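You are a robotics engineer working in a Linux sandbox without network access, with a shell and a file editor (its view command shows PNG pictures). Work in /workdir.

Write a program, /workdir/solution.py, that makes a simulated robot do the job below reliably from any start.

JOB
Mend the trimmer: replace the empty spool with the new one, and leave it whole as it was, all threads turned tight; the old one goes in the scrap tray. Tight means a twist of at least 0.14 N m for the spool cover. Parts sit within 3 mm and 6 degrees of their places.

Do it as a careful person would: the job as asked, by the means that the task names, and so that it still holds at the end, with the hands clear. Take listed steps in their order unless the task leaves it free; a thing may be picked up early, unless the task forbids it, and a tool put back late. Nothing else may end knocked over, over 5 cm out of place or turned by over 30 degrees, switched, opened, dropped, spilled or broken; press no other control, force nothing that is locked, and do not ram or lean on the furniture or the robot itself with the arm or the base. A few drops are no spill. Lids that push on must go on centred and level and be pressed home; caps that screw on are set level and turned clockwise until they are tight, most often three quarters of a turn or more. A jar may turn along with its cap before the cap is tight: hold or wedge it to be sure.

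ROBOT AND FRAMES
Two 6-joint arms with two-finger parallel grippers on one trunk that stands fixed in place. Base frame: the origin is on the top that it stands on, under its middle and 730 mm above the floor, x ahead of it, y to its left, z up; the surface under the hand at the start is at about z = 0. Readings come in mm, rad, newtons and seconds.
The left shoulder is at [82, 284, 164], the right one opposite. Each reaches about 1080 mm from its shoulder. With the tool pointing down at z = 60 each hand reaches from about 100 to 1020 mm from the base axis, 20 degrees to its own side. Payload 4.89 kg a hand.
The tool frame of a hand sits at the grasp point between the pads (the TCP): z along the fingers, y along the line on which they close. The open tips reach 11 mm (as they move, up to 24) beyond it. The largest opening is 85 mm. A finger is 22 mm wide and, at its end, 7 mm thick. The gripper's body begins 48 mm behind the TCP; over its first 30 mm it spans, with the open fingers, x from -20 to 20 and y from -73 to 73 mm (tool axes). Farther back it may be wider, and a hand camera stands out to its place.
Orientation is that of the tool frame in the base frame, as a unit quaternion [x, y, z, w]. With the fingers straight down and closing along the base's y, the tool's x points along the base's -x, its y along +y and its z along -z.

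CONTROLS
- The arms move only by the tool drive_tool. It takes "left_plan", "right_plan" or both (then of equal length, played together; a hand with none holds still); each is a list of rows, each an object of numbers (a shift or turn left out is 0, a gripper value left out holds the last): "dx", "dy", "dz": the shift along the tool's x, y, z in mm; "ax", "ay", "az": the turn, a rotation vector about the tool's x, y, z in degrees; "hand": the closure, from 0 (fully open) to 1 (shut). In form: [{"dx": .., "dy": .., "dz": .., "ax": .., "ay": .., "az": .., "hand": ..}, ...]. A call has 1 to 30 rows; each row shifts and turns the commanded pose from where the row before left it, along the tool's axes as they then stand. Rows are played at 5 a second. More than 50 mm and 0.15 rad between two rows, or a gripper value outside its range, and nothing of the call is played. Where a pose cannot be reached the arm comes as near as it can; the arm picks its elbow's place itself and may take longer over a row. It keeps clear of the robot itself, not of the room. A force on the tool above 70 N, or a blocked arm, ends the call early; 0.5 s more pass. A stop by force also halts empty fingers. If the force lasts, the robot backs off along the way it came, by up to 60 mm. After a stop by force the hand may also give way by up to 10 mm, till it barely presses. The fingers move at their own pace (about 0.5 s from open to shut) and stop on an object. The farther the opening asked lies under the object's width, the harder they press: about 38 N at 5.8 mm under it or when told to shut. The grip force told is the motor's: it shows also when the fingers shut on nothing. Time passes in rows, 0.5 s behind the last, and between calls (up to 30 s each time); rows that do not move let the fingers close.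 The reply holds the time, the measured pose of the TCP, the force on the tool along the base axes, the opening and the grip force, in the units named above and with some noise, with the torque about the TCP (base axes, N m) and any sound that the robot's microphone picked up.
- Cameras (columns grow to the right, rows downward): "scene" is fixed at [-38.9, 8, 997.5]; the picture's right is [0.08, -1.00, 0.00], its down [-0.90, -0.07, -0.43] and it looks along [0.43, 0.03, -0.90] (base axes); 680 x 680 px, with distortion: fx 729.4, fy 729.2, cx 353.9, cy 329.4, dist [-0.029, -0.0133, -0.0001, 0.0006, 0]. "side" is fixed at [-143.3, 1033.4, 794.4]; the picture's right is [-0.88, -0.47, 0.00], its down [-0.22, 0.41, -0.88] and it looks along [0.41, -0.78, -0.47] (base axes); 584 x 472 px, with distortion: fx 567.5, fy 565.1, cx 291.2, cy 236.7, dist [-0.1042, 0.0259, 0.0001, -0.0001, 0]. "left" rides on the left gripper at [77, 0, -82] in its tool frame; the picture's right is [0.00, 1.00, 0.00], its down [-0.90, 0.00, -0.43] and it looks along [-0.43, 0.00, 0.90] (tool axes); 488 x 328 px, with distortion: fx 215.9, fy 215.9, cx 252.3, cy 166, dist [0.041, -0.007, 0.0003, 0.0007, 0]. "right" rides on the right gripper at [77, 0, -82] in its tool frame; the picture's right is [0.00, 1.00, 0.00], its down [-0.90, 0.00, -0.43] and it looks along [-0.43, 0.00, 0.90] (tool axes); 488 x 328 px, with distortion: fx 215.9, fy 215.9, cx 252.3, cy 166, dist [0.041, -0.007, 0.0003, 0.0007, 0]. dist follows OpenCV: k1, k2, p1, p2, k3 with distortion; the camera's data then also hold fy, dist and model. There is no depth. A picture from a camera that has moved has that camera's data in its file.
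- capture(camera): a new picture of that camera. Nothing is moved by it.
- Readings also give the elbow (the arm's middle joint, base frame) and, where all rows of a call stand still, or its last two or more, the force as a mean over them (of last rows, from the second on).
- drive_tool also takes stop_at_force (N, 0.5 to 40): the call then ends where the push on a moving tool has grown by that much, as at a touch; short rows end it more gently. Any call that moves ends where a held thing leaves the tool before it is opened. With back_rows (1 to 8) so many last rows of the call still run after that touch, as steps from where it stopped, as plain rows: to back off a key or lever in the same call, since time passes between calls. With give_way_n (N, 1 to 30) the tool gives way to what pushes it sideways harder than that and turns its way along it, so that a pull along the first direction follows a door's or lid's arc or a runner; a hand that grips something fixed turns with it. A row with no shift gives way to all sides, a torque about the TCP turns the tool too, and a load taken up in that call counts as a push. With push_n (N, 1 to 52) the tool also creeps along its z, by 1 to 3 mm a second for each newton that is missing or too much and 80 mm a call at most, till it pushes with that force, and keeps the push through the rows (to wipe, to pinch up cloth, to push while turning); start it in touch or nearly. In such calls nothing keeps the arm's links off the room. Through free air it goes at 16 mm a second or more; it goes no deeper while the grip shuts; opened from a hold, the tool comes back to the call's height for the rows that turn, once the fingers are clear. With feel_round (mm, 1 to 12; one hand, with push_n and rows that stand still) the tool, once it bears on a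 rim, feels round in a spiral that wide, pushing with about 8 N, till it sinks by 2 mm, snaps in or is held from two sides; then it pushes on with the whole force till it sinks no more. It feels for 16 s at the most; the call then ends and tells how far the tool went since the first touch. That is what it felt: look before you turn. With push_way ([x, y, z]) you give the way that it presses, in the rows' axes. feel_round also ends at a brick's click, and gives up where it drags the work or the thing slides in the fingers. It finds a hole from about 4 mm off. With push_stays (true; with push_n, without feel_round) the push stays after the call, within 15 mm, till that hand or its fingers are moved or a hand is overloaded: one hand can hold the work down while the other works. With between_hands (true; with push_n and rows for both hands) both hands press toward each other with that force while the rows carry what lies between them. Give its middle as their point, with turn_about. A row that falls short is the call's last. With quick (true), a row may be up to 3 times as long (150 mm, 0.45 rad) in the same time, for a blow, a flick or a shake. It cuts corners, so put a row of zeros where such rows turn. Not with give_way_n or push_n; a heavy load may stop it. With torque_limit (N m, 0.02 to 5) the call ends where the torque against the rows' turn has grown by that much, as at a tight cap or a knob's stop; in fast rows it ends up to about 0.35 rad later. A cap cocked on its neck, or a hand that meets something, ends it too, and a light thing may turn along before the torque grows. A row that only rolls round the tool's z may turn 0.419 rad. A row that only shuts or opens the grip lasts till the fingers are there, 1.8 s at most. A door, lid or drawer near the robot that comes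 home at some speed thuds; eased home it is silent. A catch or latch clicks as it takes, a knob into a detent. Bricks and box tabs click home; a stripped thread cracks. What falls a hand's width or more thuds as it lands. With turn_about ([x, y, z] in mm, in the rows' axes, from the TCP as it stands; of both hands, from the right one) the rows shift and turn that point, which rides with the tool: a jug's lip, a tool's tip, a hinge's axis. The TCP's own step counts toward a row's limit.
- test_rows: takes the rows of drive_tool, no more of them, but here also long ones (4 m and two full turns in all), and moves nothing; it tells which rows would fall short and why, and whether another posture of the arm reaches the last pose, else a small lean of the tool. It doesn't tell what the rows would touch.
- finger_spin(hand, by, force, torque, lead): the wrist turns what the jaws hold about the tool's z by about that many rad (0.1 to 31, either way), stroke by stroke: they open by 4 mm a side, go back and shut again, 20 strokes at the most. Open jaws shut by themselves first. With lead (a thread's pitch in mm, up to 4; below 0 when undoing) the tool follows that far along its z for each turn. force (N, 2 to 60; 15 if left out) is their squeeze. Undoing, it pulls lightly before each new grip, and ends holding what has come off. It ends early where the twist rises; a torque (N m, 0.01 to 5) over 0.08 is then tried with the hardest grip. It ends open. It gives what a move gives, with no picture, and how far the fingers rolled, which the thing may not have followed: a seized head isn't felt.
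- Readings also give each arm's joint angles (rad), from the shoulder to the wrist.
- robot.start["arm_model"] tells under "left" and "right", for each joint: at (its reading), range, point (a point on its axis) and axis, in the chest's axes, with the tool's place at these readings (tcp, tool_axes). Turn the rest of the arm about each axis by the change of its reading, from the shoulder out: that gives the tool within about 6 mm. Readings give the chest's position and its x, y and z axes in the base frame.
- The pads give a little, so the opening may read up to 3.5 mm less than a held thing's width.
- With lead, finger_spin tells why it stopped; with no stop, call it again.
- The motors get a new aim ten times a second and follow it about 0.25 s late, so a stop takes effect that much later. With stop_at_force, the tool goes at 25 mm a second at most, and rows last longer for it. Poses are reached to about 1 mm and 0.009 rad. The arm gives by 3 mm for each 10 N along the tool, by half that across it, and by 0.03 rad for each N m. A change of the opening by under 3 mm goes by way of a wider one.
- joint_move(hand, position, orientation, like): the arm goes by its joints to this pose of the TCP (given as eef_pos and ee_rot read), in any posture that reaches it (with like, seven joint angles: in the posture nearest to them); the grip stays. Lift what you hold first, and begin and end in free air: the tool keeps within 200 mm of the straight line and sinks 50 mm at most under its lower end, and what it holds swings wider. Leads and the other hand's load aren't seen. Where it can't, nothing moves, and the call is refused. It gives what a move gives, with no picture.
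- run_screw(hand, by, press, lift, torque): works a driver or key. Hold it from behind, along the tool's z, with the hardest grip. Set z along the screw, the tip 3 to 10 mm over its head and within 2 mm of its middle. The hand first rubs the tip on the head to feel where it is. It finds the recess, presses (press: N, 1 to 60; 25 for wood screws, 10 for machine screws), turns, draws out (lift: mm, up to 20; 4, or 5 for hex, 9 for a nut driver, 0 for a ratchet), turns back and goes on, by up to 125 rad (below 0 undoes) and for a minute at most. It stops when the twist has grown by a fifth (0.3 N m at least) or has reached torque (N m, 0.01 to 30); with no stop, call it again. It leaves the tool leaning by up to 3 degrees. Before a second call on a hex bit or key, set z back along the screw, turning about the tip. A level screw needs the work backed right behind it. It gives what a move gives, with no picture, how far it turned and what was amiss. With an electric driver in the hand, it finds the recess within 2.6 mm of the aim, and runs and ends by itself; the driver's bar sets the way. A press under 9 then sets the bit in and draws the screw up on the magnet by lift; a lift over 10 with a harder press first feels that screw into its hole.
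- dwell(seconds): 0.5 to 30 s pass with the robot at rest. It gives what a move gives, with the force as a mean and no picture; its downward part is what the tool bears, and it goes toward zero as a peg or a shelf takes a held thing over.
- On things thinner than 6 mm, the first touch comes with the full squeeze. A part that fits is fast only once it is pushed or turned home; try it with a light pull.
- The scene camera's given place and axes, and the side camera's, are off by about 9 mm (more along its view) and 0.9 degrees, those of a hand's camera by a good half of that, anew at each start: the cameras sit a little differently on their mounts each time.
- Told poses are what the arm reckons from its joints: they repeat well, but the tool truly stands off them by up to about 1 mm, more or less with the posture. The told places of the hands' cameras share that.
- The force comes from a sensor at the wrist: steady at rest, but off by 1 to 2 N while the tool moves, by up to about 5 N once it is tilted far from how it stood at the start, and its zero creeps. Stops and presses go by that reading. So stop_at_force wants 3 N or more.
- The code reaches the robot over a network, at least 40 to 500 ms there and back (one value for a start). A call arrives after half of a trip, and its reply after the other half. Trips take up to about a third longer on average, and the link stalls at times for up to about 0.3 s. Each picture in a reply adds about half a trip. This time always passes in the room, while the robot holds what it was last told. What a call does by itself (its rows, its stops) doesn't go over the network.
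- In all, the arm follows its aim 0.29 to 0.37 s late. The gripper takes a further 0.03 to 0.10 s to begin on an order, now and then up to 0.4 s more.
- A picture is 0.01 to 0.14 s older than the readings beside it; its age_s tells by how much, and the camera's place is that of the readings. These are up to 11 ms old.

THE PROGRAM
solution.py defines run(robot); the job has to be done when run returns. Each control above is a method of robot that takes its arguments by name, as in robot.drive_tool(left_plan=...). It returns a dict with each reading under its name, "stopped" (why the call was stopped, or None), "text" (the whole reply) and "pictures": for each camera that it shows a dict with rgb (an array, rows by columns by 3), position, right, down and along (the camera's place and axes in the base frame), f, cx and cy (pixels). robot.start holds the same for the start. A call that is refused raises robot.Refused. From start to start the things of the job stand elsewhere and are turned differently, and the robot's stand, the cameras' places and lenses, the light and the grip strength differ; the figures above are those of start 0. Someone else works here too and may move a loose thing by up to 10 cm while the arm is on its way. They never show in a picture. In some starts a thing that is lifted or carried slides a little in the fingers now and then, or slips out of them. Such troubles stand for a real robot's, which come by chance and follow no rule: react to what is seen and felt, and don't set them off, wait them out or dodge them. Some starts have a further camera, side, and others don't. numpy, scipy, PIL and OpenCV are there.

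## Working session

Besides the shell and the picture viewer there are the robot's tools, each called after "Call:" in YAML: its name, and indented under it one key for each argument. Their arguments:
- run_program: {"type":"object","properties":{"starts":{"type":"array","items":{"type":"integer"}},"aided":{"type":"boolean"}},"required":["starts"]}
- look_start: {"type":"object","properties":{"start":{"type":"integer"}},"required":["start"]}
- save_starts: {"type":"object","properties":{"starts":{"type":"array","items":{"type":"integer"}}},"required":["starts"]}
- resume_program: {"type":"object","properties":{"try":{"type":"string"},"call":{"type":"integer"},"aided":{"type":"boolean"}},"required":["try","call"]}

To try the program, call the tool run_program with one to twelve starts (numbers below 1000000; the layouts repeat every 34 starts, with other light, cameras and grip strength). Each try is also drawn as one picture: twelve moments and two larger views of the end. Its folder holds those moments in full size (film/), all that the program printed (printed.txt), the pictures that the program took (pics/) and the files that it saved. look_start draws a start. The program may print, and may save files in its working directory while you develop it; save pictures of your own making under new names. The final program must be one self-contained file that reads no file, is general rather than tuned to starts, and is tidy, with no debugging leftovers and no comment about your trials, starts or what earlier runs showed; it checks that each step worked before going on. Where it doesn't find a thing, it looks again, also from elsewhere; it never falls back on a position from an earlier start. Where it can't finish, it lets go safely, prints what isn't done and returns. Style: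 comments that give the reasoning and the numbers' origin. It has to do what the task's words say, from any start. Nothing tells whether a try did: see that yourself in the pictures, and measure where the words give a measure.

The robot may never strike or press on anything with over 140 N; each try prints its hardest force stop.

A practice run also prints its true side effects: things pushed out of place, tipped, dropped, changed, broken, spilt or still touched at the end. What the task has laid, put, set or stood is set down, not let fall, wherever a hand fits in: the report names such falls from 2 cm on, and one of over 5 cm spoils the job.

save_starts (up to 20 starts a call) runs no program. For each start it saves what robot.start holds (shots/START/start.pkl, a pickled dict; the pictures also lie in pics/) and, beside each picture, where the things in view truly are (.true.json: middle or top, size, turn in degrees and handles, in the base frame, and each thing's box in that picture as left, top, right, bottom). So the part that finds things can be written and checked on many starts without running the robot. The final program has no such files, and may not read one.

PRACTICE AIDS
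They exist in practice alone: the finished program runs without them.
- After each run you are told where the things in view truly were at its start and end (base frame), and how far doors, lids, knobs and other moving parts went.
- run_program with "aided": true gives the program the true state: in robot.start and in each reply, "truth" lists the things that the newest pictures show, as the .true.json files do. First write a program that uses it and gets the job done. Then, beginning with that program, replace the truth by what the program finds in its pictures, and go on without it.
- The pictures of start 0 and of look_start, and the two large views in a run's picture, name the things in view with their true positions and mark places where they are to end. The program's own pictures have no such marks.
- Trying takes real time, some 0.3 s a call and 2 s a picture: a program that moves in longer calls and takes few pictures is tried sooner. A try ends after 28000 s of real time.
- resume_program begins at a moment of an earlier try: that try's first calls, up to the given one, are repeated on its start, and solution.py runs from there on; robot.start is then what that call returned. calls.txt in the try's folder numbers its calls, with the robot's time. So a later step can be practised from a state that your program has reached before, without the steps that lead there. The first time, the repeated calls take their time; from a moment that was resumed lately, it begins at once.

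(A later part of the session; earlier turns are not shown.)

```bash
cd /workdir && cat src/a_vision.py
```

```text
"""Mend the trimmer: take its head apart, change the spool, put it together and tighten the cover.

The left hand does all the work and its camera does all the looking. Every part is a solid of
revolution of known size, so it is found by laying its outline over the edges in the pictures.
The camera sits differently on its mount each time; that is measured on the head first.
Lengths are in mm, angles in rad unless degrees are named, and poses are in the base frame.
"""
from dataclasses import dataclass
from functools import partial
from itertools import chain

import cv2
import numpy as np
from scipy.spatial.transform import Rotation

# ---------------------------------------------------------------------------------- geometry

AHEAD, LEFT, UP = np.eye(3)


def rot(vector):
    """Rotation matrix of a rotation vector."""
    return Rotation.from_rotvec(vector).as_matrix()


def ring(radius, z, count, phase=0.0):
    """Points spread evenly on a level circle about the z axis."""
    a = np.linspace(0, 2 * np.pi, count, endpoint=False) + phase
    return np.c_[radius * np.cos(a), radius * np.sin(a), np.full(count, z)]


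def apart(a, b):
    """The distance between places as seen from above."""
    return np.linalg.norm(np.asarray(a)[..., :2] - np.asarray(b)[..., :2], axis=-1)


class Pose:
    """Place p and axes R. A thing's own frame is at the middle of its foot, z up its axis."""

    def __init__(self, p, R=np.eye(3)):
        self.p, self.R = np.array(p, float), R

    def __matmul__(self, other):
        return Pose(self.carry(other.p), self.R @ other.R)

    def inverse(self):
        return Pose(-self.R.T @ self.p, self.R.T)

    def carry(self, points):
        return points @ self.R.T + self.p

    def shifted(self, shift):
        return Pose(self.p + shift, self.R)

    @property
    def axis(self):
        return self.R[:, 2]

    @property
    def tilt(self):
        return np.arccos(np.clip(self.axis[2], -1, 1))


class Shape:
    """The edges that a camera sees of a stack of cylinders, with or without a box under it.

    drums are the cylinders (radius, from z, to z), rims the circles that show as edges
    (radius, z), box is (half length, half width, height).
    """

    def __init__(self, drums=(), rims=(), box=None):
        self.drums, self.rims = drums, rims
        self.height = max([top for _, _, top in drums] or [box[2]])
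        self.radius = max([r for r, _, _ in drums] + [np.hypot(*box[:2]) if box else 0])
        edges = []
        for k, (r, z) in enumerate(rims):
            points = ring(r, z, int(np.clip(1.2 * r, 20, 48)), 0.3 * k)
            edges += [(point, np.cross(UP, point) / r, np.zeros(3)) for point in points]
        for k in range(4 if box else 0):
            # Of a box only the silhouette is sure to show: near sides at the foot, far ones on top.
            out, along, _ = rot(UP * k * np.pi / 2).T
            for s in np.linspace(-0.85, 0.85, 14) * box[1 - k % 2]:
                foot = out * box[k % 2] + along * s
                edges += [(foot, along, out), (foot + UP * box[2], along, -out)]
        self.points, tangents, self.facing = np.float32(edges).transpose(1, 0, 2)
        self.limbs = np.float32([(r, z, side) for r, foot, top in drums for side in (-1, 1)
                                 for z in np.arange(foot + 2.5, top - 2, 4)]).reshape(-1, 3)
        self.tangents = np.float32([*tangents, *[UP] * len(self.limbs)])
        self.hull = np.vstack([self.points] + [ring(r, z, 16) for r, *ends in drums for z in ends])

    def hides(self, points, eye):
        """Whether a cylinder lies on the line from each point to the eye (own frame)."""
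        x, y, z = np.moveaxis(points, -1, 0)
        dx, dy, dz = np.moveaxis(eye - points, -1, 0)
        dz = np.where(np.abs(dz) < 1e-3, 1e-3, dz)
        nearest = -(x * dx + y * dy) / (dx ** 2 + dy ** 2 + 1e-6)
        hidden = np.zeros(x.shape, bool)
        for r, foot, top in self.drums:
            # The cylinder is shrunk by 0.3 mm, so that it does not hide its own rims.
            a, b = (foot + 0.3 - z) / dz, (top - 0.3 - z) / dz
            first, last = np.maximum(np.minimum(a, b), 0), np.minimum(np.maximum(a, b), 1)
            t = np.clip(nearest, first, last)
            hidden |= (first < last) & (np.hypot(x + t * dx, y + t * dy) < r - 0.3)
        return hidden

    def edges(self, eyes):
        """Edge points for each eye (own frame), and which of them show."""
        eye = np.float32(eyes)[:, None]
        r, z, side = self.limbs.T
        off_axis = np.hypot(eye[..., 0], eye[..., 1]) + 1e-3
        a = np.arctan2(eye[..., 1], eye[..., 0]) + side * np.arccos(np.minimum(r / off_axis, 1))
        limbs = np.stack(np.broadcast_arrays(r * np.cos(a), r * np.sin(a), z), -1)
        points = np.hstack([np.broadcast_to(self.points, (len(eye), *self.points.shape)), limbs])
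        shown = np.hstack([((eye - self.points) * self.facing).sum(-1) >= 0,
                           off_axis > r + 0.2 * np.abs(eye[..., 2] - z)])
        return points, shown & ~self.hides(points, eye)


# --------------------------------------------------------------------------------- the things

BOARD = 12.0  # the top of the work board; the table is at z = 0


@dataclass(eq=False)
class Thing:
    """What is known of a thing beforehand. All sizes were measured in calibrated pictures."""
    name: str
    shape: Shape
    tint: tuple = None    # least and most log(red/green), log(blue/green), against the board's
    core: tuple = None    # a circle (radius, z) inside its material, where the tint is read
    seat: float = 0       # height of its foot over the head's foot, when in place
    width: float = 0      # diameter where it is gripped
    grip: float = 0       # height of the TCP over its foot then: the tips stay 3 mm off a flange
    lean: float = 0       # the largest lean (degrees) in which the fingers can still get at it

    def middle(self, pose):
        return pose.carry(UP * self.shape.height / 2)

    def lowest(self, pose):
        return pose.carry(self.shape.hull)[:, 2].min()


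# Lamps of different colours shift a tint by up to 0.15 from place to place, so these are wide.
GREY, ORANGE = ((-.35, -.3), (.18, .45)), ((.18, -1.0), (1.3, .35))
YELLOW, GREEN = ((-.15, -1.5), (.45, -.35)), ((-.7, -.55), (.05, .12))
SPOOL = Shape([(42.5, 0, 27), (14.7, 27, 45.7)], [(42.4, 2), (42.5, 27), (14.7, 45.7), (5.9, 45.7)])
OLD_SPOOL = Thing('empty spool', SPOOL, GREY, (32, 20), 58, 29.4, 54, 110)
NEW_SPOOL = Thing('new spool', SPOOL, ORANGE, (32, 20), 58, 29.4, 54, 110)
# The spring is see-through, so it has no tint of its own.
SPRING = Thing('spring', Shape([(9.9, 0, 20)], [(9.7, 0.8), (9.9, 20.5), (7.6, 21)]), None, None, 104, 20, 27, 90)
BUTTON = Thing('button', Shape([(23.4, 0, 3), (19.9, 3, 31), (10, 31, 36)],
                               [(23.4, 0), (15.7, 0), (23.4, 2.9), (19.9, 30.8)]),
               YELLOW, (12, 22), 98, 40, 33, 180)
COVER = Thing('cover', Shape([(51.5, 0, 10.7), (27.8, 10.7, 31.8)],
                             [(51.5, 0), (51.5, 10.7), (27.8, 31.8), (20.5, 31.8)]),
              GREY, (42, 8), 79, 55.6, 33.5, 70)
TRAY = Thing('scrap tray', Shape(box=(60, 60, 30)), GREEN, (56, 26))
WORK_BOARD = Thing('board', Shape(box=(140, 350, BOARD)))
HOUSING_TOP, SPINDLE_TOP = 86, 120  # over the head's foot


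def head_with(parts):
    """The head on its plate, with these parts in place."""
    drums, rims = [(47.3, 54, 82)], [(47.3, HOUSING_TOP)]
    if BUTTON not in parts:
        rims.append((4.3, SPINDLE_TOP))
    if not parts:
        rims.append((43.9, HOUSING_TOP))
    for part in parts:
        drums += [(r, part.seat + foot, part.seat + top) for r, foot, top in part.shape.drums]
        rims += [(r, part.seat + z) for r, z in part.shape.rims]
    return Thing('head', Shape(drums, rims, box=(53, 59, 23)))


# ----------------------------------------------------------------------------------- pictures

def sample(image, px):
    """The image's values at the pixel places px (..., n, 2); zero outside it."""
    rows = np.float32(px).reshape(-1, px.shape[-2], 2)
    return cv2.remap(image, rows, None, cv2.INTER_LINEAR).reshape(px.shape[:-1] + image.shape[2:])


class View:
    """A picture freed of distortion. Its values are logarithms, so that shade does not matter."""

    def __init__(self, picture, mount):
        self.f, self.centre = picture['f'], np.array([picture['cx'], picture['cy']])
        self.told = Pose(picture['position'], Rotation.from_matrix(
            np.c_[picture['right'], picture['down'], picture['along']]).as_matrix())
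        self.remount(mount)
        rgb = np.float32(picture['rgb'])
        lens, ideal = (np.array([[self.f, 0, self.centre[0]], [0, fy, self.centre[1]], [0, 0, 1]])
                       for fy in (picture.get('fy', self.f), self.f))
        rows, columns = rgb.shape[:2]
        x, y = cv2.initUndistortRectifyMap(lens, np.float64(picture.get('dist', np.zeros(5))), None,
                                           ideal, (columns, rows), cv2.CV_32FC1)
        rgb = np.maximum(cv2.remap(rgb, x, y, cv2.INTER_CUBIC, borderMode=cv2.BORDER_REPLICATE), 0)
        self.open = np.float32((x > 3) & (x < columns - 4) & (y > 3) & (y < rows - 4))
        # Ten counts are added before the logarithm to keep the grain of dark places down.
        colour = np.log(cv2.GaussianBlur(rgb, (0, 0), 1.4) + 10)
        self.light = np.log(cv2.GaussianBlur(rgb.mean(2), (0, 0), 0.7) + 10)
        self.tint = colour[..., [0, 2]] - colour[..., [1]]
        layers = np.dstack([self.light, 1.5 * self.tint])
        self.gx, self.gy = cv2.Sobel(layers, -1, 1, 0) / 8, cv2.Sobel(layers, -1, 0, 1) / 8
        self.slope = np.sqrt((self.gx ** 2 + self.gy ** 2).sum(2))
        self.faint = 2.5 * (np.percentile(self.slope, 30) + 0.002)  # an edge just out of the grain
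        # Edge directions with their angle doubled: either sign of an edge counts alike, and
        # edges of all directions, as in clutter, add up to nothing.
        self.ways = np.dstack([(self.gx ** 2 - self.gy ** 2).sum(2), 2 * (self.gx * self.gy).sum(2)])
        self.ways /= np.float32(self.slope ** 2 + self.faint ** 2)[..., None]

    def remount(self, mount):
        """Correct the camera's told pose by a shift and a rotation vector in its own axes."""
        self.camera = self.told @ Pose(mount[:3], rot(mount[3:]))

    def project(self, points):
        q = self.camera.inverse().carry(points)
        return q[..., :2] / np.maximum(q[..., 2:], 1) * self.f + self.centre

    def on_level(self, px, z):
        """Where the rays through the pixels px meet the level z."""
        rays = np.c_[(px - self.centre) / self.f, np.ones(len(px))] @ self.camera.R.T
        return self.camera.p + rays * (z - self.camera.p[2]) / np.minimum(rays[:, 2:], -0.05)

    def blank(self, points):
        """Leave out of account the part of the picture that a convex body covers."""
        hull = cv2.convexHull(np.int32(np.clip(self.project(points), -2000, 2000)))
        cv2.fillConvexPoly(self.open, hull, 0)
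        cv2.polylines(self.open, [hull], True, 0, 5)

    def outlines(self, shape, places, R):
        """For a shape with the axes R at each place: edge points, their pixels and normals, and which show."""
        points, shown = shape.edges((self.camera.p - places) @ R)
        turn = np.float32(R.T @ self.camera.R)
        q = points @ turn + np.float32(self.camera.inverse().carry(places))[:, None]
        xy = q[..., :2] / np.maximum(q[..., 2:], 1)
        along = shape.tangents @ turn
        along = along[:, :2] - xy * along[:, 2:]
        length = np.linalg.norm(along, axis=-1) + 1e-6
        normals = along[..., ::-1] * np.float32([1, -1]) / length[..., None]
        return points, xy * self.f + self.centre, normals, shown & (q[..., 2] > 10) & (length > 0.25)

    def outline(self, shape, pose):
        """The edge points in the open, their pixels and normals, and their share of all that show."""
        points, px, normals, shown = (a[0] for a in self.outlines(shape, pose.p[None], pose.R))
        keep = shown & (sample(self.open, px) > 0.99)
        return points[keep], px[keep], normals[keep], keep.sum() / max(shown.sum(), 1)

    def edge_offsets(self, px, normals, reach):
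        """How far along each normal the likeliest edge lies, and how well it can be trusted (0 to 1)."""
        s = np.arange(-2 * reach - 1, 2 * reach + 1.01, 0.5)
        sideways = np.array([-1.5, 0, 1.5])[:, None, None] * normals[:, ::-1] * [1, -1]
        at = (px + sideways)[:, :, None] + s[:, None] * normals[:, None]
        gx, gy = sample(self.gx, at).mean(0), sample(self.gy, at).mean(0)
        across = gx * normals[:, None, :1] + gy * normals[:, None, 1:]
        power = np.sqrt(np.maximum((2 * across ** 2 - gx ** 2 - gy ** 2).sum(-1), 0))
        a, b, c = power[:, :-2], power[:, 1:-1], power[:, 2:]
        k = np.argmax(((b > a) & (b >= c)) * np.sqrt(b) * np.exp(-0.5 * (s[1:-1] / reach) ** 2), 1)
        a, b, c = (x[np.arange(len(k)), k] for x in (a, b, c))
        peak = (b > a) & (b >= c)
        vertex = 0.25 * (c - a) / np.maximum(2 * b - a - c, 1e-9)
        return s[k + 1] + peak * vertex, peak * b ** 2 / (b ** 2 + self.faint ** 2)

    def clear_around(self, shape, middles):
        """How plain the ground is (0 to 1) just around a shape whose middle is at each of these places."""
        halo = ring(np.hypot(shape.radius, shape.height / 2) + 6, 0, 24) @ self.camera.R.T
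        slope = sample(self.slope, self.project(middles[:, None] + halo))
        return 1 - np.mean(slope ** 2 / (slope ** 2 + (2 * self.faint) ** 2), 1)

    def has_tint(self, thing, tint):
        return ((tint >= thing.tint[0]) & (tint <= thing.tint[1])).all(-1)

    def support(self, thing, pose):
        """How well the picture bears out a thing at a pose: the share of its outline with an edge on it."""
        _, px, normals, share = self.outline(thing.shape, pose)
        if share < 0.3:
            return 0
        if thing.tint:
            core = self.project(pose.carry(ring(*thing.core, 24)))
            core = core[sample(self.open, core) > 0.99]
            if not len(core) or not self.has_tint(thing, np.median(sample(self.tint, core), 0)):
                return 0
        offsets, trust = self.edge_offsets(px, normals, 1.5)
        # The worst of four directions counts, as one long straight edge suits many outlines.
        weights = (normals @ ring(1, 0, 8)[:4, :2].T) ** 4
        shares = trust * np.exp(-0.5 * offsets ** 2) @ weights / (weights.sum(0) + 0.5)
        return shares.min() * min(1, share / 0.6)


# ------------------------------------------------------------------------------------ fitting

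MOUNT_SPREAD = (4, 4, 10, 0.012, 0.012, 0.012)  # about 5 mm and half a degree, more along the view


def fit(shape, guess, views, spread, mount=None, reaches=(4, 3, 2, 1.5, 1, 1)):
    """The pose near a guess at which a shape's outline lies best on the edges of all views.

    spread tells how far off the guess may be: three shifts and three turns in the guess's own
    axes, 0 for what is fixed. Edges are sought within a reach (pixels) that shrinks from round
    to round. Given a mount (six numbers), that is fitted too and changed in place.
    """
    spread = np.r_[spread, np.zeros(6) if mount is None else MOUNT_SPREAD]
    free = np.flatnonzero(spread)
    x = np.r_[np.zeros(6), np.zeros(6) if mount is None else mount]
    middle = Pose(UP * shape.height / 2)

    def adopt(x):
        if mount is not None:
            mount[:] = x[6:]
            for view in views:
                view.remount(mount)
        return guess @ middle @ Pose(x[:3], rot(x[3:6])) @ middle.inverse()

    for reach in reaches:
        pose = adopt(x)
        seen = [(view, *view.outline(shape, pose)[:3]) for view in views]
        seen = [entry for entry in seen if len(entry[1])]
        if not seen:
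            break
        miss, trust = np.hstack([view.edge_offsets(px, normals, reach) for view, _, px, normals in seen])
        slopes = []
        for nudge in 0.01 * np.diag(spread)[free]:
            pose = adopt(x + nudge)
            slopes.append(np.hstack([((view.project(pose.carry(points)) - px) * normals).sum(1) / 0.01
                                     for view, points, px, normals in seen]))
        slopes, step = np.array(slopes), np.zeros(len(free))
        for _ in range(4):  # least squares, weighted anew so that stray edges drop out
            weighted = slopes * trust / (1 + (2 * (miss - step @ slopes) / reach) ** 2) ** 2
            step = np.linalg.solve(weighted @ slopes.T + np.eye(len(free)), weighted @ miss - x[free] / spread[free])
        x[free] += step * spread[free]
    return adopt(x)


def candidates(thing, view, attitudes, level, leeway):
    """The likeliest few poses of a thing that rests on a level, in one of some attitudes.

    Its outline is drawn once for each tile of 16 pixels and slid over that tile in steps of 2.
    leeway(places) tells how far places lie inside the space where its middle is sought.
    """
    rows, columns = view.open.shape
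    wanted = view.open * (view.has_tint(thing, view.tint) if thing.tint else 1)
    tiles = np.mgrid[8:columns:16, 8:rows:16].reshape(2, -1).T
    window = int(20 + 2 * thing.shape.radius * view.f / (view.camera.p[2] - level))
    tiles = tiles[(sample(cv2.blur(np.float32(wanted), (window, window)), tiles) > 0.05)
                  & (leeway(view.on_level(tiles, level + thing.shape.height / 2)) > -20)]
    if not len(tiles):
        return []
    shifts = np.mgrid[-8:8:2, -8:8:2].reshape(2, -1).T
    ways = cv2.GaussianBlur(view.ways * view.open[..., None], (0, 0), 1.3)
    ways = np.pad(ways[..., 0] + 1j * ways[..., 1], 16).astype(np.complex64)
    found = []
    for R in attitudes:
        middle = R[:, 2] * thing.shape.height / 2
        z = level - (thing.shape.hull @ R[2]).min() + middle[2]
        _, px, normals, shown = view.outlines(thing.shape, view.on_level(tiles, z) - middle, R)
        px = np.clip(np.rint(px), -8, [columns + 7, rows + 7]).astype(int) + 16
        cells = (px @ [1, columns + 32])[..., None] + shifts @ [1, columns + 32]
        weights = shown * (normals[..., 0] - 1j * normals[..., 1]) ** 2
        scores = (weights[:, None] @ ways.take(cells))[:, 0].real / (shown.sum(1, keepdims=True) + 5)
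        middles = view.on_level(tiles + shifts[scores.argmax(1)], z)
        scores = scores.max(1) * view.clear_around(thing.shape, middles) ** 2 * (leeway(middles) > 0)
        found += [(scores[k], middles[k], Pose(middles[k] - middle, R)) for k in np.argsort(-scores)[:6]]
    chosen = []
    for _, middle, pose in sorted(found, key=lambda entry: -entry[0]):
        # At most three for one place, so that other places get their turn.
        if len(chosen) < 6 and sum(apart(middle, other) < 30 for other, _ in chosen) < 3:
            chosen.append((middle, pose))
    return [pose for _, pose in chosen]


def leaning(*degrees):
    """Attitudes of an axis that leans by these angles, to all sides, about 17 degrees apart."""
    return [rot(hinge * tilt) for tilt in np.radians(degrees)
            for hinge in ring(1, 0, int(np.ceil(21 * np.sin(tilt) + 1e-3)))]


def ways_to_rest(thing):
    """How a thing may lie: attitudes, the level under it, the spread for the fit, and a weight.

    A leaning outline has more freedom to fit by chance, so it has to fit better to be believed.
    """
    if not thing.grip:  # the head and the tray stand flat, turned any way
        turns = [rot(UP * yaw) for yaw in np.radians(np.arange(0, 180, 10))]
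        return [(turns, BOARD, (5, 5, 8, 0, 0, 0.1), 1)]
    flat, free, perched = (4, 4, 0.5, 0, 0, 0), (5, 5, 5, 0.1, 0.1, 0), (5, 5, 10, 0.1, 0.1, 0)
    fallen = [tilt for tilt in (30, 50, 70, 90, 105, 130, 155, 180) if tilt <= thing.lean]
    return [(leaning(0), 0, flat, 1), (leaning(0), BOARD, flat, 1),
            (leaning(0), 20, (5, 5, 8, 0, 0, 0), 0.88),  # in the tray, or on the head's plate
            (leaning(13), 0, free, 0.88),                # over the edge of the board
            *((leaning(tilt), BOARD - 3, free, 0.8) for tilt in fallen),
            (leaning(0, 15), BOARD + thing.seat + 4, perched, 0.8),  # on the head: in or over its seat,
            (leaning(0, 15), BOARD + thing.seat + 28, perched, 0.8),
            (leaning(*fallen), BOARD + HOUSING_TOP, free, 0.8)]      # or fallen over


def on_head(places):
    """Whether places are so high up that only the head can bear a thing there."""
    return places[..., 2] > BOARD + HOUSING_TOP - 10


def sightings(thing, views, leeway):
    """The poses of a thing that all views bear out, each with a score from 0 to 1."""
    for attitudes, level, spread, weight in ways_to_rest(thing):
        for guess in candidates(thing, views[-1], attitudes, level, leeway):
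            pose = fit(thing.shape, guess, views, spread)
            middle = thing.middle(pose)
            # A leaning fit that comes out upright is left to the upright ones, which are more exact.
            if leeway(middle) > 0 and not guess.tilt > 0.1 > pose.tilt:
                support = np.prod([view.support(thing, pose) for view in views]) ** (1 / len(views))
                clear = 1 if on_head(middle) else views[-1].clear_around(thing.shape, middle[None])[0]
                yield weight * support * min(1, clear / 0.75), pose
```

```bash
cd /workdir && wc -l src/*.py && sed -n 1,420p src/b_job.py
```

```text
  411 src/a_vision.py
  723 src/b_job.py
 1134 total


# ------------------------------------------------------------------------------------ the arm

class Setback(Exception):
    """A step did not work out; it may when it is tried again."""


DOWN = np.diag([-1.0, 1.0, -1.0])  # the tool's axes with the fingers down, the camera toward the robot
LEAN = 0.68                        # leaning by 39 degrees, the tool still keeps its camera off the board
TURN = 2.37                        # 135 degrees from DOWN, to either side, are within the wrist's range
BACK = Pose(-45 * UP)              # this far back along the tool, the fingertips are clear of any part


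def pointing_down(place, z, yaw=0):
    """The pose of the tool over a place, turned by yaw degrees."""
    return Pose([place[0], place[1], z], rot(UP * np.radians(yaw)) @ DOWN)


def turned(a, b):
    """The angle between two sets of axes."""
    return np.arccos(np.clip((np.trace(a.T @ b) - 1) / 2, -1, 1))


def swivel(in_hand):
    """How far a part's axis is turned out of the tool's, about the line on which the fingers close."""
    return np.arctan2(-in_hand.axis[0], -in_hand.axis[2])


def fingertip(opening):
    """How far the tips reach past the TCP: 11 mm when open, 24 when shut, on links of 57.5 mm."""
    return np.sqrt(57.5 ** 2 - (opening / 2 - 5.5) ** 2) - 33


def finger(opening, side):
    """Corners of a convex body around a finger and its links, in the tool's frame."""
    tip = fingertip(opening)
    corners = ((10, 0, tip), (10, 7, tip), (11, 0, tip - 38), (20, -3, -48), (20, 28, -48), (20, 28, -70), (20, -20, -70))
    return np.array([(face * x, side * (opening / 2 + y), z) for x, y, z in corners for face in (-1, 1)])


def hand(opening):
    """Points on the outside of the fingers, the gripper's body and the camera, in the tool's frame."""
    body = [(x, y, z) for x in (-20, 20) for y in (-73, -40, 0, 40, 73) for z in (-48, -78)]
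    camera = [(x, y, -67) for x in (55, 100) for y in (-25, 25)]
    return np.vstack([finger(opening, -1), finger(opening, 1), body, camera, ring(45, -100, 12)])


def grasps(part, pose):
    """Tool poses that take a part, each with the swivel that it then has in the hand.

    The tool comes along the part's axis or, where both fingers are level, leans about their line.
    The tips then go higher on the part, by up to half a finger's width, and 3 mm past its axis.
    """
    toward = np.arctan2(pose.axis[1], pose.axis[0])
    tip = fingertip(part.width)
    for yaw in np.radians(np.arange(0, 360, 15)):
        axes = rot(UP * toward) @ rot(LEFT * pose.tilt) @ rot(UP * yaw)
        plumb = np.arctan2(axes[2, 0], axes[2, 2])
        for s in [0, *(plumb + np.linspace(-LEAN, LEAN, 5) if abs(axes[2, 1]) < 0.25 else ())]:
            tips = Pose(pose.carry(UP * (part.grip - tip + 11 * abs(np.sin(s)))), axes @ rot(LEFT * s))
            tool = tips @ pointing_down((0, 0), tip - 3 * np.sin(s) ** 2)
            if tips.tilt < LEAN + 0.05 and turned(tool.R, DOWN) < TURN:
                yield tool, abs(swivel(tool.inverse() @ pose))


def rows_between(start, goal, step, turn=0.13):
    """Rows along a straight line. Turns are reckoned from DOWN, so the wrist never winds up."""
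    first, last = (Rotation.from_matrix(pose.R @ DOWN).as_rotvec() for pose in (start, goal))
    count = int(max(np.linalg.norm(goal.p - start.p) / step, np.linalg.norm(last - first) / turn)) + 1
    poses = [Pose(start.p + t * (goal.p - start.p), rot(first + t * (last - first)) @ DOWN)
             for t in np.linspace(0, 1, count + 1)]
    steps = [a.inverse() @ b for a, b in zip(poses, poses[1:])]
    return [dict(zip(('dx', 'dy', 'dz', 'ax', 'ay', 'az'),
                     map(float, [*s.p, *Rotation.from_matrix(s.R).as_rotvec(degrees=True)]))) for s in steps]


class Arm:
    """Moves one arm to poses. Rows add to the commanded pose, so that is kept as aim."""

    def __init__(self, robot, side):
        self.robot, self.side, self.reply = robot, side, robot.start
        self.base = np.add(robot.start['chest position'], robot.start['arm_model'][side]['point'][0])
        self.aim = self.pose

    def reading(self, name):
        return np.array(self.reply[f'{self.side}_{name}'], float)

    @property
    def pose(self):
        return Pose(self.reading('eef_pos'), Rotation.from_quat(self.reading('ee_rot')).as_matrix())

    @property
    def opening(self):
        return float(self.reading('gripper_width'))

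    def wrist(self, tool):
        """The middles of the three wrist housings at a tool pose; the offsets are the arm model's."""
        last = tool.p - 242 * tool.axis
        x, y, _ = last - self.base
        sideways = rot(UP * (np.arctan2(y, x) + np.arcsin(min(133 / np.hypot(x, y), 1)))) @ LEFT
        link = np.cross(tool.axis, sideways)
        middle = last - 100 * link / np.linalg.norm(link)
        return np.array([last, middle, middle + 127 * sideways])

    def reaches(self, poses):
        """Whether the arm can go through these poses from where it is."""
        rows = [row for a, b in zip([self.aim, *poses], poses) for row in rows_between(a, b, 150, 0.6)]
        return 'fall short' not in self.robot.test_rows(**{f'{self.side}_plan': rows})['text']

    def play(self, rows, **options):
        """Drive the rows; tells whether something stopped them."""
        for first in range(0, len(rows), 30):
            plan = rows[first:first + 30]
            self.reply = self.robot.drive_tool(**{f'{self.side}_plan': plan}, **options)
            if self.reply['stopped']:
                self.aim = self.pose
                return True
            for row in plan:
                values = [row.get(name, 0) for name in ('dx', 'dy', 'dz', 'ax', 'ay', 'az')]
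                self.aim = self.aim @ Pose(values[:3], rot(np.radians(values[3:])))
        return False

    def move(self, goal, step=30):
        """Go through free air; a last still row lets the arm come to rest."""
        if self.play(rows_between(self.aim, goal, step) + [{}]):
            raise Setback(f'the move was stopped: {self.reply["stopped"]}')
        if np.linalg.norm(self.pose.p - goal.p) > 6 or turned(self.pose.R, goal.R) > 0.1:
            self.aim = self.pose
            raise Setback('the arm does not reach the pose')

    def move_finely(self, goal):
        """The arm stops up to 1 mm off its aim, but reads its pose better than that: aim off."""
        self.move(goal)
        for _ in range(3):
            if apart(self.pose.p, goal.p) < 0.45 and abs(self.pose.p[2] - goal.p[2]) < 1.5:
                break
            self.move(self.aim.shifted(0.8 * (goal.p - self.pose.p)))

    def rise_to(self, z):
        if self.aim.p[2] < z - 3:
            self.move(self.aim.shifted(UP * (z - self.aim.p[2])), step=15)

    def feel(self, shift, force=5):
        """Shift slowly; tells whether the hand met something on the way."""
        return self.play(rows_between(self.aim, self.aim.shifted(shift), 4), stop_at_force=force)

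    def feel_round(self):
        """Press lightly and feel within 3 mm for a way down; the tool sinks as far as it can."""
        self.play([{}] * 5, push_n=8, feel_round=3)
        self.aim = self.pose

    def grip(self, opening):
        self.play([{'hand': float(np.clip(1 - opening / 85, 0, 1))}, {}, {}])

    def spin(self, **options):
        """finger_spin; tells why it stopped."""
        self.reply = self.robot.finger_spin(hand=self.side, **options)
        self.aim = self.pose
        return self.reply['stopped'] or ''


# ---------------------------------------------------------------------------------- the bench

HIGH = 330                    # a TCP height over everything on the table, with the whole board in view
TRUNK = np.array([25, 0, 0])  # the middle of the robot's own bracket
BEYOND_CHANCE = 0.3           # chance fits seldom score more; true ones score 0.3 to 0.8


class Bench:
    """Keeps track of where things are, and of the room that is left between them."""

    def __init__(self, arm):
        self.arm = arm
        self.head, self.board = None, None
        self.stack = [OLD_SPOOL, SPRING, BUTTON, COVER]  # the parts on the head, from below
        self.loose = {}                                  # the last known pose of each other thing
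        self.bar = BEYOND_CHANCE                         # the score from which a sighting counts
        self.decoys = []                                 # places where a part was seen but not got
        self.bad_ways = []                               # tool poses that did not get a part
        self.bad_spots = []                              # places where a part could not be set down

    def seat(self, part):
        return self.head.p + UP * part.seat

    def top(self):
        """The height of what sticks up highest from the head."""
        return BOARD + max([SPINDLE_TOP] + [part.seat + part.shape.height for part in self.stack])

    def behind_board(self, places):
        """How far places lie behind the board's far edge."""
        return self.board.inverse().carry(places)[..., 0] - 140

    def leeway(self, thing, around, within, places):
        """How far places lie inside the space near around where the middle of a thing can be.

        That leaves out the leaflet, the bolts on the head's plate and the other parts, which
        all have round outlines too.
        """
        margins = [within - apart(places, around)]
        if thing.name != 'head':
            off_plate = np.max(np.abs(self.head.inverse().carry(places)[..., :2]) - (60, 66), -1)
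            margins += [np.where(on_head(places), 55 - apart(places, self.head.p), off_plate),
                        30 - self.behind_board(places)]
            margins += [apart(places, other.middle(pose)) - other.shape.radius
                        for other, pose in self.loose.items() if other is not thing and TRAY not in (thing, other)]
        return np.min(margins, 0)

    def sinks_in(self, part, pose):
        """Whether a part at a pose would be in the board, by more than a fit and the board's edges may be off."""
        hull = (self.board.inverse() @ pose).carry(part.shape.hull)
        return ((np.abs(hull[:, :2]) < (130, 340)).all(1) & (hull[:, 2] < BOARD - 4)).any()

    def find(self, thing, views, around, within):
        """The pose of a thing near a place that the views bear out best, if beyond chance.

        Less will do right where it was last seen; more is asked where the hand came back empty.
        """
        best, bar = None, self.bar
        for score, pose in sightings(thing, views, partial(self.leeway, thing, around, within)) if views else ():
            middle = thing.middle(pose)
            score += 0.12 * (thing in self.loose and np.linalg.norm(middle - thing.middle(self.loose[thing])) < 8)
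            score -= 0.15 * sum(apart(middle, decoy) < 15 for decoy in self.decoys)
            if score > bar and not (thing.grip and self.sinks_in(thing, pose)):
                best, bar = pose, score
        return best

    def posts(self, without):
        """What is in the hand's way, as upright cylinders (place, radius, top)."""
        posts = [(TRUNK, 50, HIGH), (self.head.p, 52, BOARD + HOUSING_TOP), (self.head.p, 20, self.top())]
        posts += [(self.head.carry(np.array([x, y, 0])), 36, BOARD + 28) for x in (-28, 28) for y in (-33, 33)]
        # The plate's outline does not tell on which side the shaft sticks out, so both are kept clear.
        posts += [(self.head.carry(AHEAD * x), 18, BOARD + 60) for x in (-110, -80, 80, 110)]
        return posts + [(thing.middle(pose), thing.shape.radius, pose.carry(thing.shape.hull)[:, 2].max())
                        for thing, pose in self.loose.items() if thing is not without]

    def gaps(self, points, without):
        """How far points keep from the posts and from the leaflet, which stands 13 mm behind the
        board and leans back by 36 degrees."""
        gaps = (13 - self.behind_board(points)) * np.cos(0.63) + points[:, 2] * np.sin(0.63)
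        for place, radius, top in self.posts(without):
            out, over = apart(points, place) - radius, points[:, 2] - top
            gaps = np.minimum(gaps, np.where((out > 0) & (over > 0), np.hypot(out, over), np.maximum(out, over)))
        return gaps

    def best_first(self, ways, part):
        """Tool poses at a part, each given with a swivel, in the order of merit: hand and wrist
        clear of everything, the part straight in the hand, the wrist little turned."""
        points, costs = hand(part.width + 22), {}
        for tool, swivelled in ways:
            wrist = self.arm.wrist(tool)
            # The housings are 60 mm in radius, and meet the arm's own base within 225 mm of its axis.
            wrist_gaps = self.gaps(wrist, part) - 60
            gaps = np.minimum(self.gaps(tool.carry(points), part), self.gaps(tool.carry(points + BACK.p), part))
            if wrist_gaps.min() > 0 and gaps.min() > -8 and apart(wrist[0], self.arm.base) > 228:
                failed = sum(apart(tool.p, bad.p) < 50 and turned(tool.R, bad.R) < 0.6 for bad in self.bad_ways)
                costs[tool] = ((np.maximum(15 - gaps, 0) ** 2).sum() + (np.maximum(30 - wrist_gaps, 0) ** 2).sum()
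                               + 600 * failed + 600 * swivelled + 8 * turned(tool.R, DOWN) ** 2)
        return sorted(costs, key=costs.get)

    def free_spot(self, part):
        """A place on the board near the head, with 45 mm to spare for the fingers or the most there is."""
        grid = np.mgrid[-140:141:5, -350:351:5, 1:2].reshape(3, -1).T * [1, 1, BOARD]
        places = self.board.carry(grid)
        # The hand cannot turn freely within 280 mm of the arm's base.
        posts = self.posts(part) + [(self.arm.base, 280, 0)] + [(spot, 20, 0) for spot in self.bad_spots]
        room = np.min([np.min((140, 350) - np.abs(grid[:, :2]), 1)]
                      + [apart(places, place) - r for place, r, _ in posts], 0) - max(part.shape.radius, 30)
        best = np.argmax(np.minimum(room, 45) - 0.1 * apart(places, self.head.p))
        if room[best] < 0:
            raise Setback('the board has no free spot')
        return places[best]


# ------------------------------------------------------------------------------------ the job

WIDE = 280     # TCP heights: with a third of the bench in view, and the spring still large enough;
CARRY = 215    # with a spool, which hangs 54 mm below, 13 mm over the whole head;
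LOOK = 190     # with the empty fingers well over the head
SLIDE = 16     # a part that slides farther than this between the pads drops out
THREAD = 5     # the cover rests this much higher until its 1.5 turns of 3 mm are screwed down
PITCH = 3


class Mender(Bench):
    """Does the job."""

    def __init__(self, robot):
        super().__init__(Arm(robot, 'left'))
        self.robot = robot
        self.mount, self.white = np.zeros(6), np.zeros(2, np.float32)
        self.held, self.in_hand = None, None  # a part, and its pose in the tool's frame

    # Moving

    def fills_grip(self, part):
        """Pads give by up to 3.5 mm; the button may be held by its flange, which is 7 mm wider."""
        return -4.5 < self.arm.opening - part.width < 9

    def check_grip(self):
        if self.held and not self.fills_grip(self.held):
            raise Setback(f'the {self.held.name} slipped out')

    def route(self, goal):
        """The poses on the way to a goal: up, across and down again, unless it is right below or above."""
        here = self.arm.aim
        if apart(here.p, goal.p) < 8 and turned(here.R, goal.R) < 0.22:
            return [goal]
        z = max(CARRY if self.held else LOOK, min(here.p[2], goal.p[2]))
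        return [pose.shifted(UP * (z - pose.p[2])) for pose in (here, goal) if pose.p[2] < z - 3] + [goal]

    def travel(self, goal):
        """Go there, at half speed on the way up and down, and make sure that a held part came along."""
        for pose in self.route(goal):
            self.arm.move(pose, step=15 if apart(pose.p, self.arm.aim.p) < 8 else 30)
            self.check_grip()

    def best_way(self, ways, part):
        """The best of some tool poses at a part that the arm can get to."""
        for tool in self.best_first(ways, part)[:20]:
            if self.arm.reaches(self.route(tool @ BACK) + [tool]):
                return tool
        raise Setback(f'the hand finds no room around the {part.name}')

    # Looking

    def look(self):
        view = View(self.robot.capture(camera='left')['pictures']['left'], self.mount)
        view.tint -= self.white
        for side in (-1, 1):
            view.blank(self.arm.pose.carry(finger(self.arm.opening, side)))
        if self.held:
            hull = (self.arm.pose @ self.in_hand).carry(self.held.shape.hull)
            view.blank(np.vstack([hull, hull - UP * SLIDE]))
        return view

    def look_from(self, tool):
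        self.travel(tool)
        return self.look()

    def lookout(self, place, z=None):
        """The pose for a look at a place, a close one unless a height is given.

        A held part hides the middle of the picture, so then the hand goes on until its camera,
        77 mm behind the TCP, is right over the place. It keeps off the leaflet and the robot, and
        keeps a held part over the board.
        """
        if self.held:
            place = place + 85 * AHEAD
        if self.board:
            place = place - AHEAD * max(self.behind_board(place) + (45 if self.held else -50), 0)
        for post, radius in ((self.arm.base, 245), (TRUNK, 180)):
            place = post + (place - post) * max(1, radius / apart(place, post))
        return pointing_down(place, z or (CARRY if self.held else LOOK))

    def look_twice(self, place, z=None):
        """Views of a place from 70 mm apart. They tell the height, so the pictures on the leaflet
        are not taken for things, and they disagree on a thing that is just being moved."""
        aside = 70 * LEFT * np.sign(self.arm.base[1] / 2 - place[1])
        tools = [self.lookout(spot, z) for spot in (place + aside, place)]
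        return [self.look_from(tool) for tool in tools if self.arm.reaches(self.route(tool))]

    def glimpses(self, thing, place):
        """Poses of a thing as seen from high over a place, then over all the bench, nearest first."""
        middle = self.board.p if self.board else place
        spots = sorted((middle + (x, y, 0) for x in (-150, 0, 150) for y in (-250, 0, 250)), key=partial(apart, place))
        for spot, z in [(place, HIGH)] + [(spot, WIDE) for spot in spots]:
            pose = self.find(thing, self.look_twice(spot, z), spot, 400)
            if pose:
                yield pose

    def locate(self, thing, place):
        """See a thing from right above, at a place or else wherever it is; gives its pose and those views."""
        for spot in chain([place], map(thing.middle, self.glimpses(thing, place))):
            for _ in range(3):
                views = self.look_twice(spot)
                pose = self.find(thing, views, spot, 150)
                if not pose:
                    break
                if apart(thing.middle(pose), spot) < 40:
                    return pose, views
                spot = thing.middle(pose)
        self.bar, self.decoys = max(self.bar - 0.05, 0.2), []  # the next search follows fainter leads too
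        raise Setback(f'the {thing.name} is not to be seen')

    def calibrate(self, whole, rough):
        """Measure the camera's mount and the head's pose together; tells whether all views agree.

        A shift of the camera on its mount turns with the hand, while the head stays put: views
        with the hand turned both ways, and from two heights, tell the two apart.
        """
        views = [self.look_from(pointing_down(rough.p, z, yaw))
                 for z, yaw in ((200, -110), (260, 0), (200, 110), (200, 0))]
        places = [max((fit(whole.shape, rough.shifted(shift), [view], (8, 8, 10, 0, 0, 0.03), reaches=(8, 6, 4, 3, 2))
                       for shift in [0, *ring(8, 0, 5)]), key=partial(view.support, whole)).p
                  for view in views]
        equations = np.vstack([np.c_[AHEAD, LEFT, -view.told.R] for view in views])
        x, y, *shift = np.linalg.lstsq(equations, np.ravel(places - UP * BOARD), rcond=None)[0]
        mount = np.r_[shift, 0, 0, 0]
        head = fit(whole.shape, Pose([x, y, BOARD], rough.R), views, (3, 3, 0, 0, 0, 0.03), mount)
        if min(view.support(whole, head) for view in views) < 0.35:
            return False
        self.mount, self.head = mount, head
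        return True

    def find_head(self):
        """The search begins over the middle of what the left hand reaches."""
        whole = head_with(self.stack[2:])
        if not any(self.calibrate(whole, rough) for rough in self.glimpses(whole, np.array([320, 100, 0]))):
            raise Setback('the head is not to be seen')

    def survey(self):
        """See where the board, the new spool and the tray are. The board's tint is taken as white."""
        views = [self.look_from(pointing_down(self.head.p - shift, HIGH)) for shift in ((20, 0, 0), (70, 70, 0))]
        white = np.median(sample(views[0].tint, views[0].project(self.head.carry(ring(110, 0, 36)))), 0)
        self.white += white
        for view in views:
            view.tint -= white
        boards = [fit(WORK_BOARD.shape, Pose(self.head.p + (0, y, -BOARD)), views, (20, 40, 0, 0, 0, 0.03),
                      reaches=(14, 10, 6, 4, 2, 1.5)) for y in (0, -50, 50)]
```

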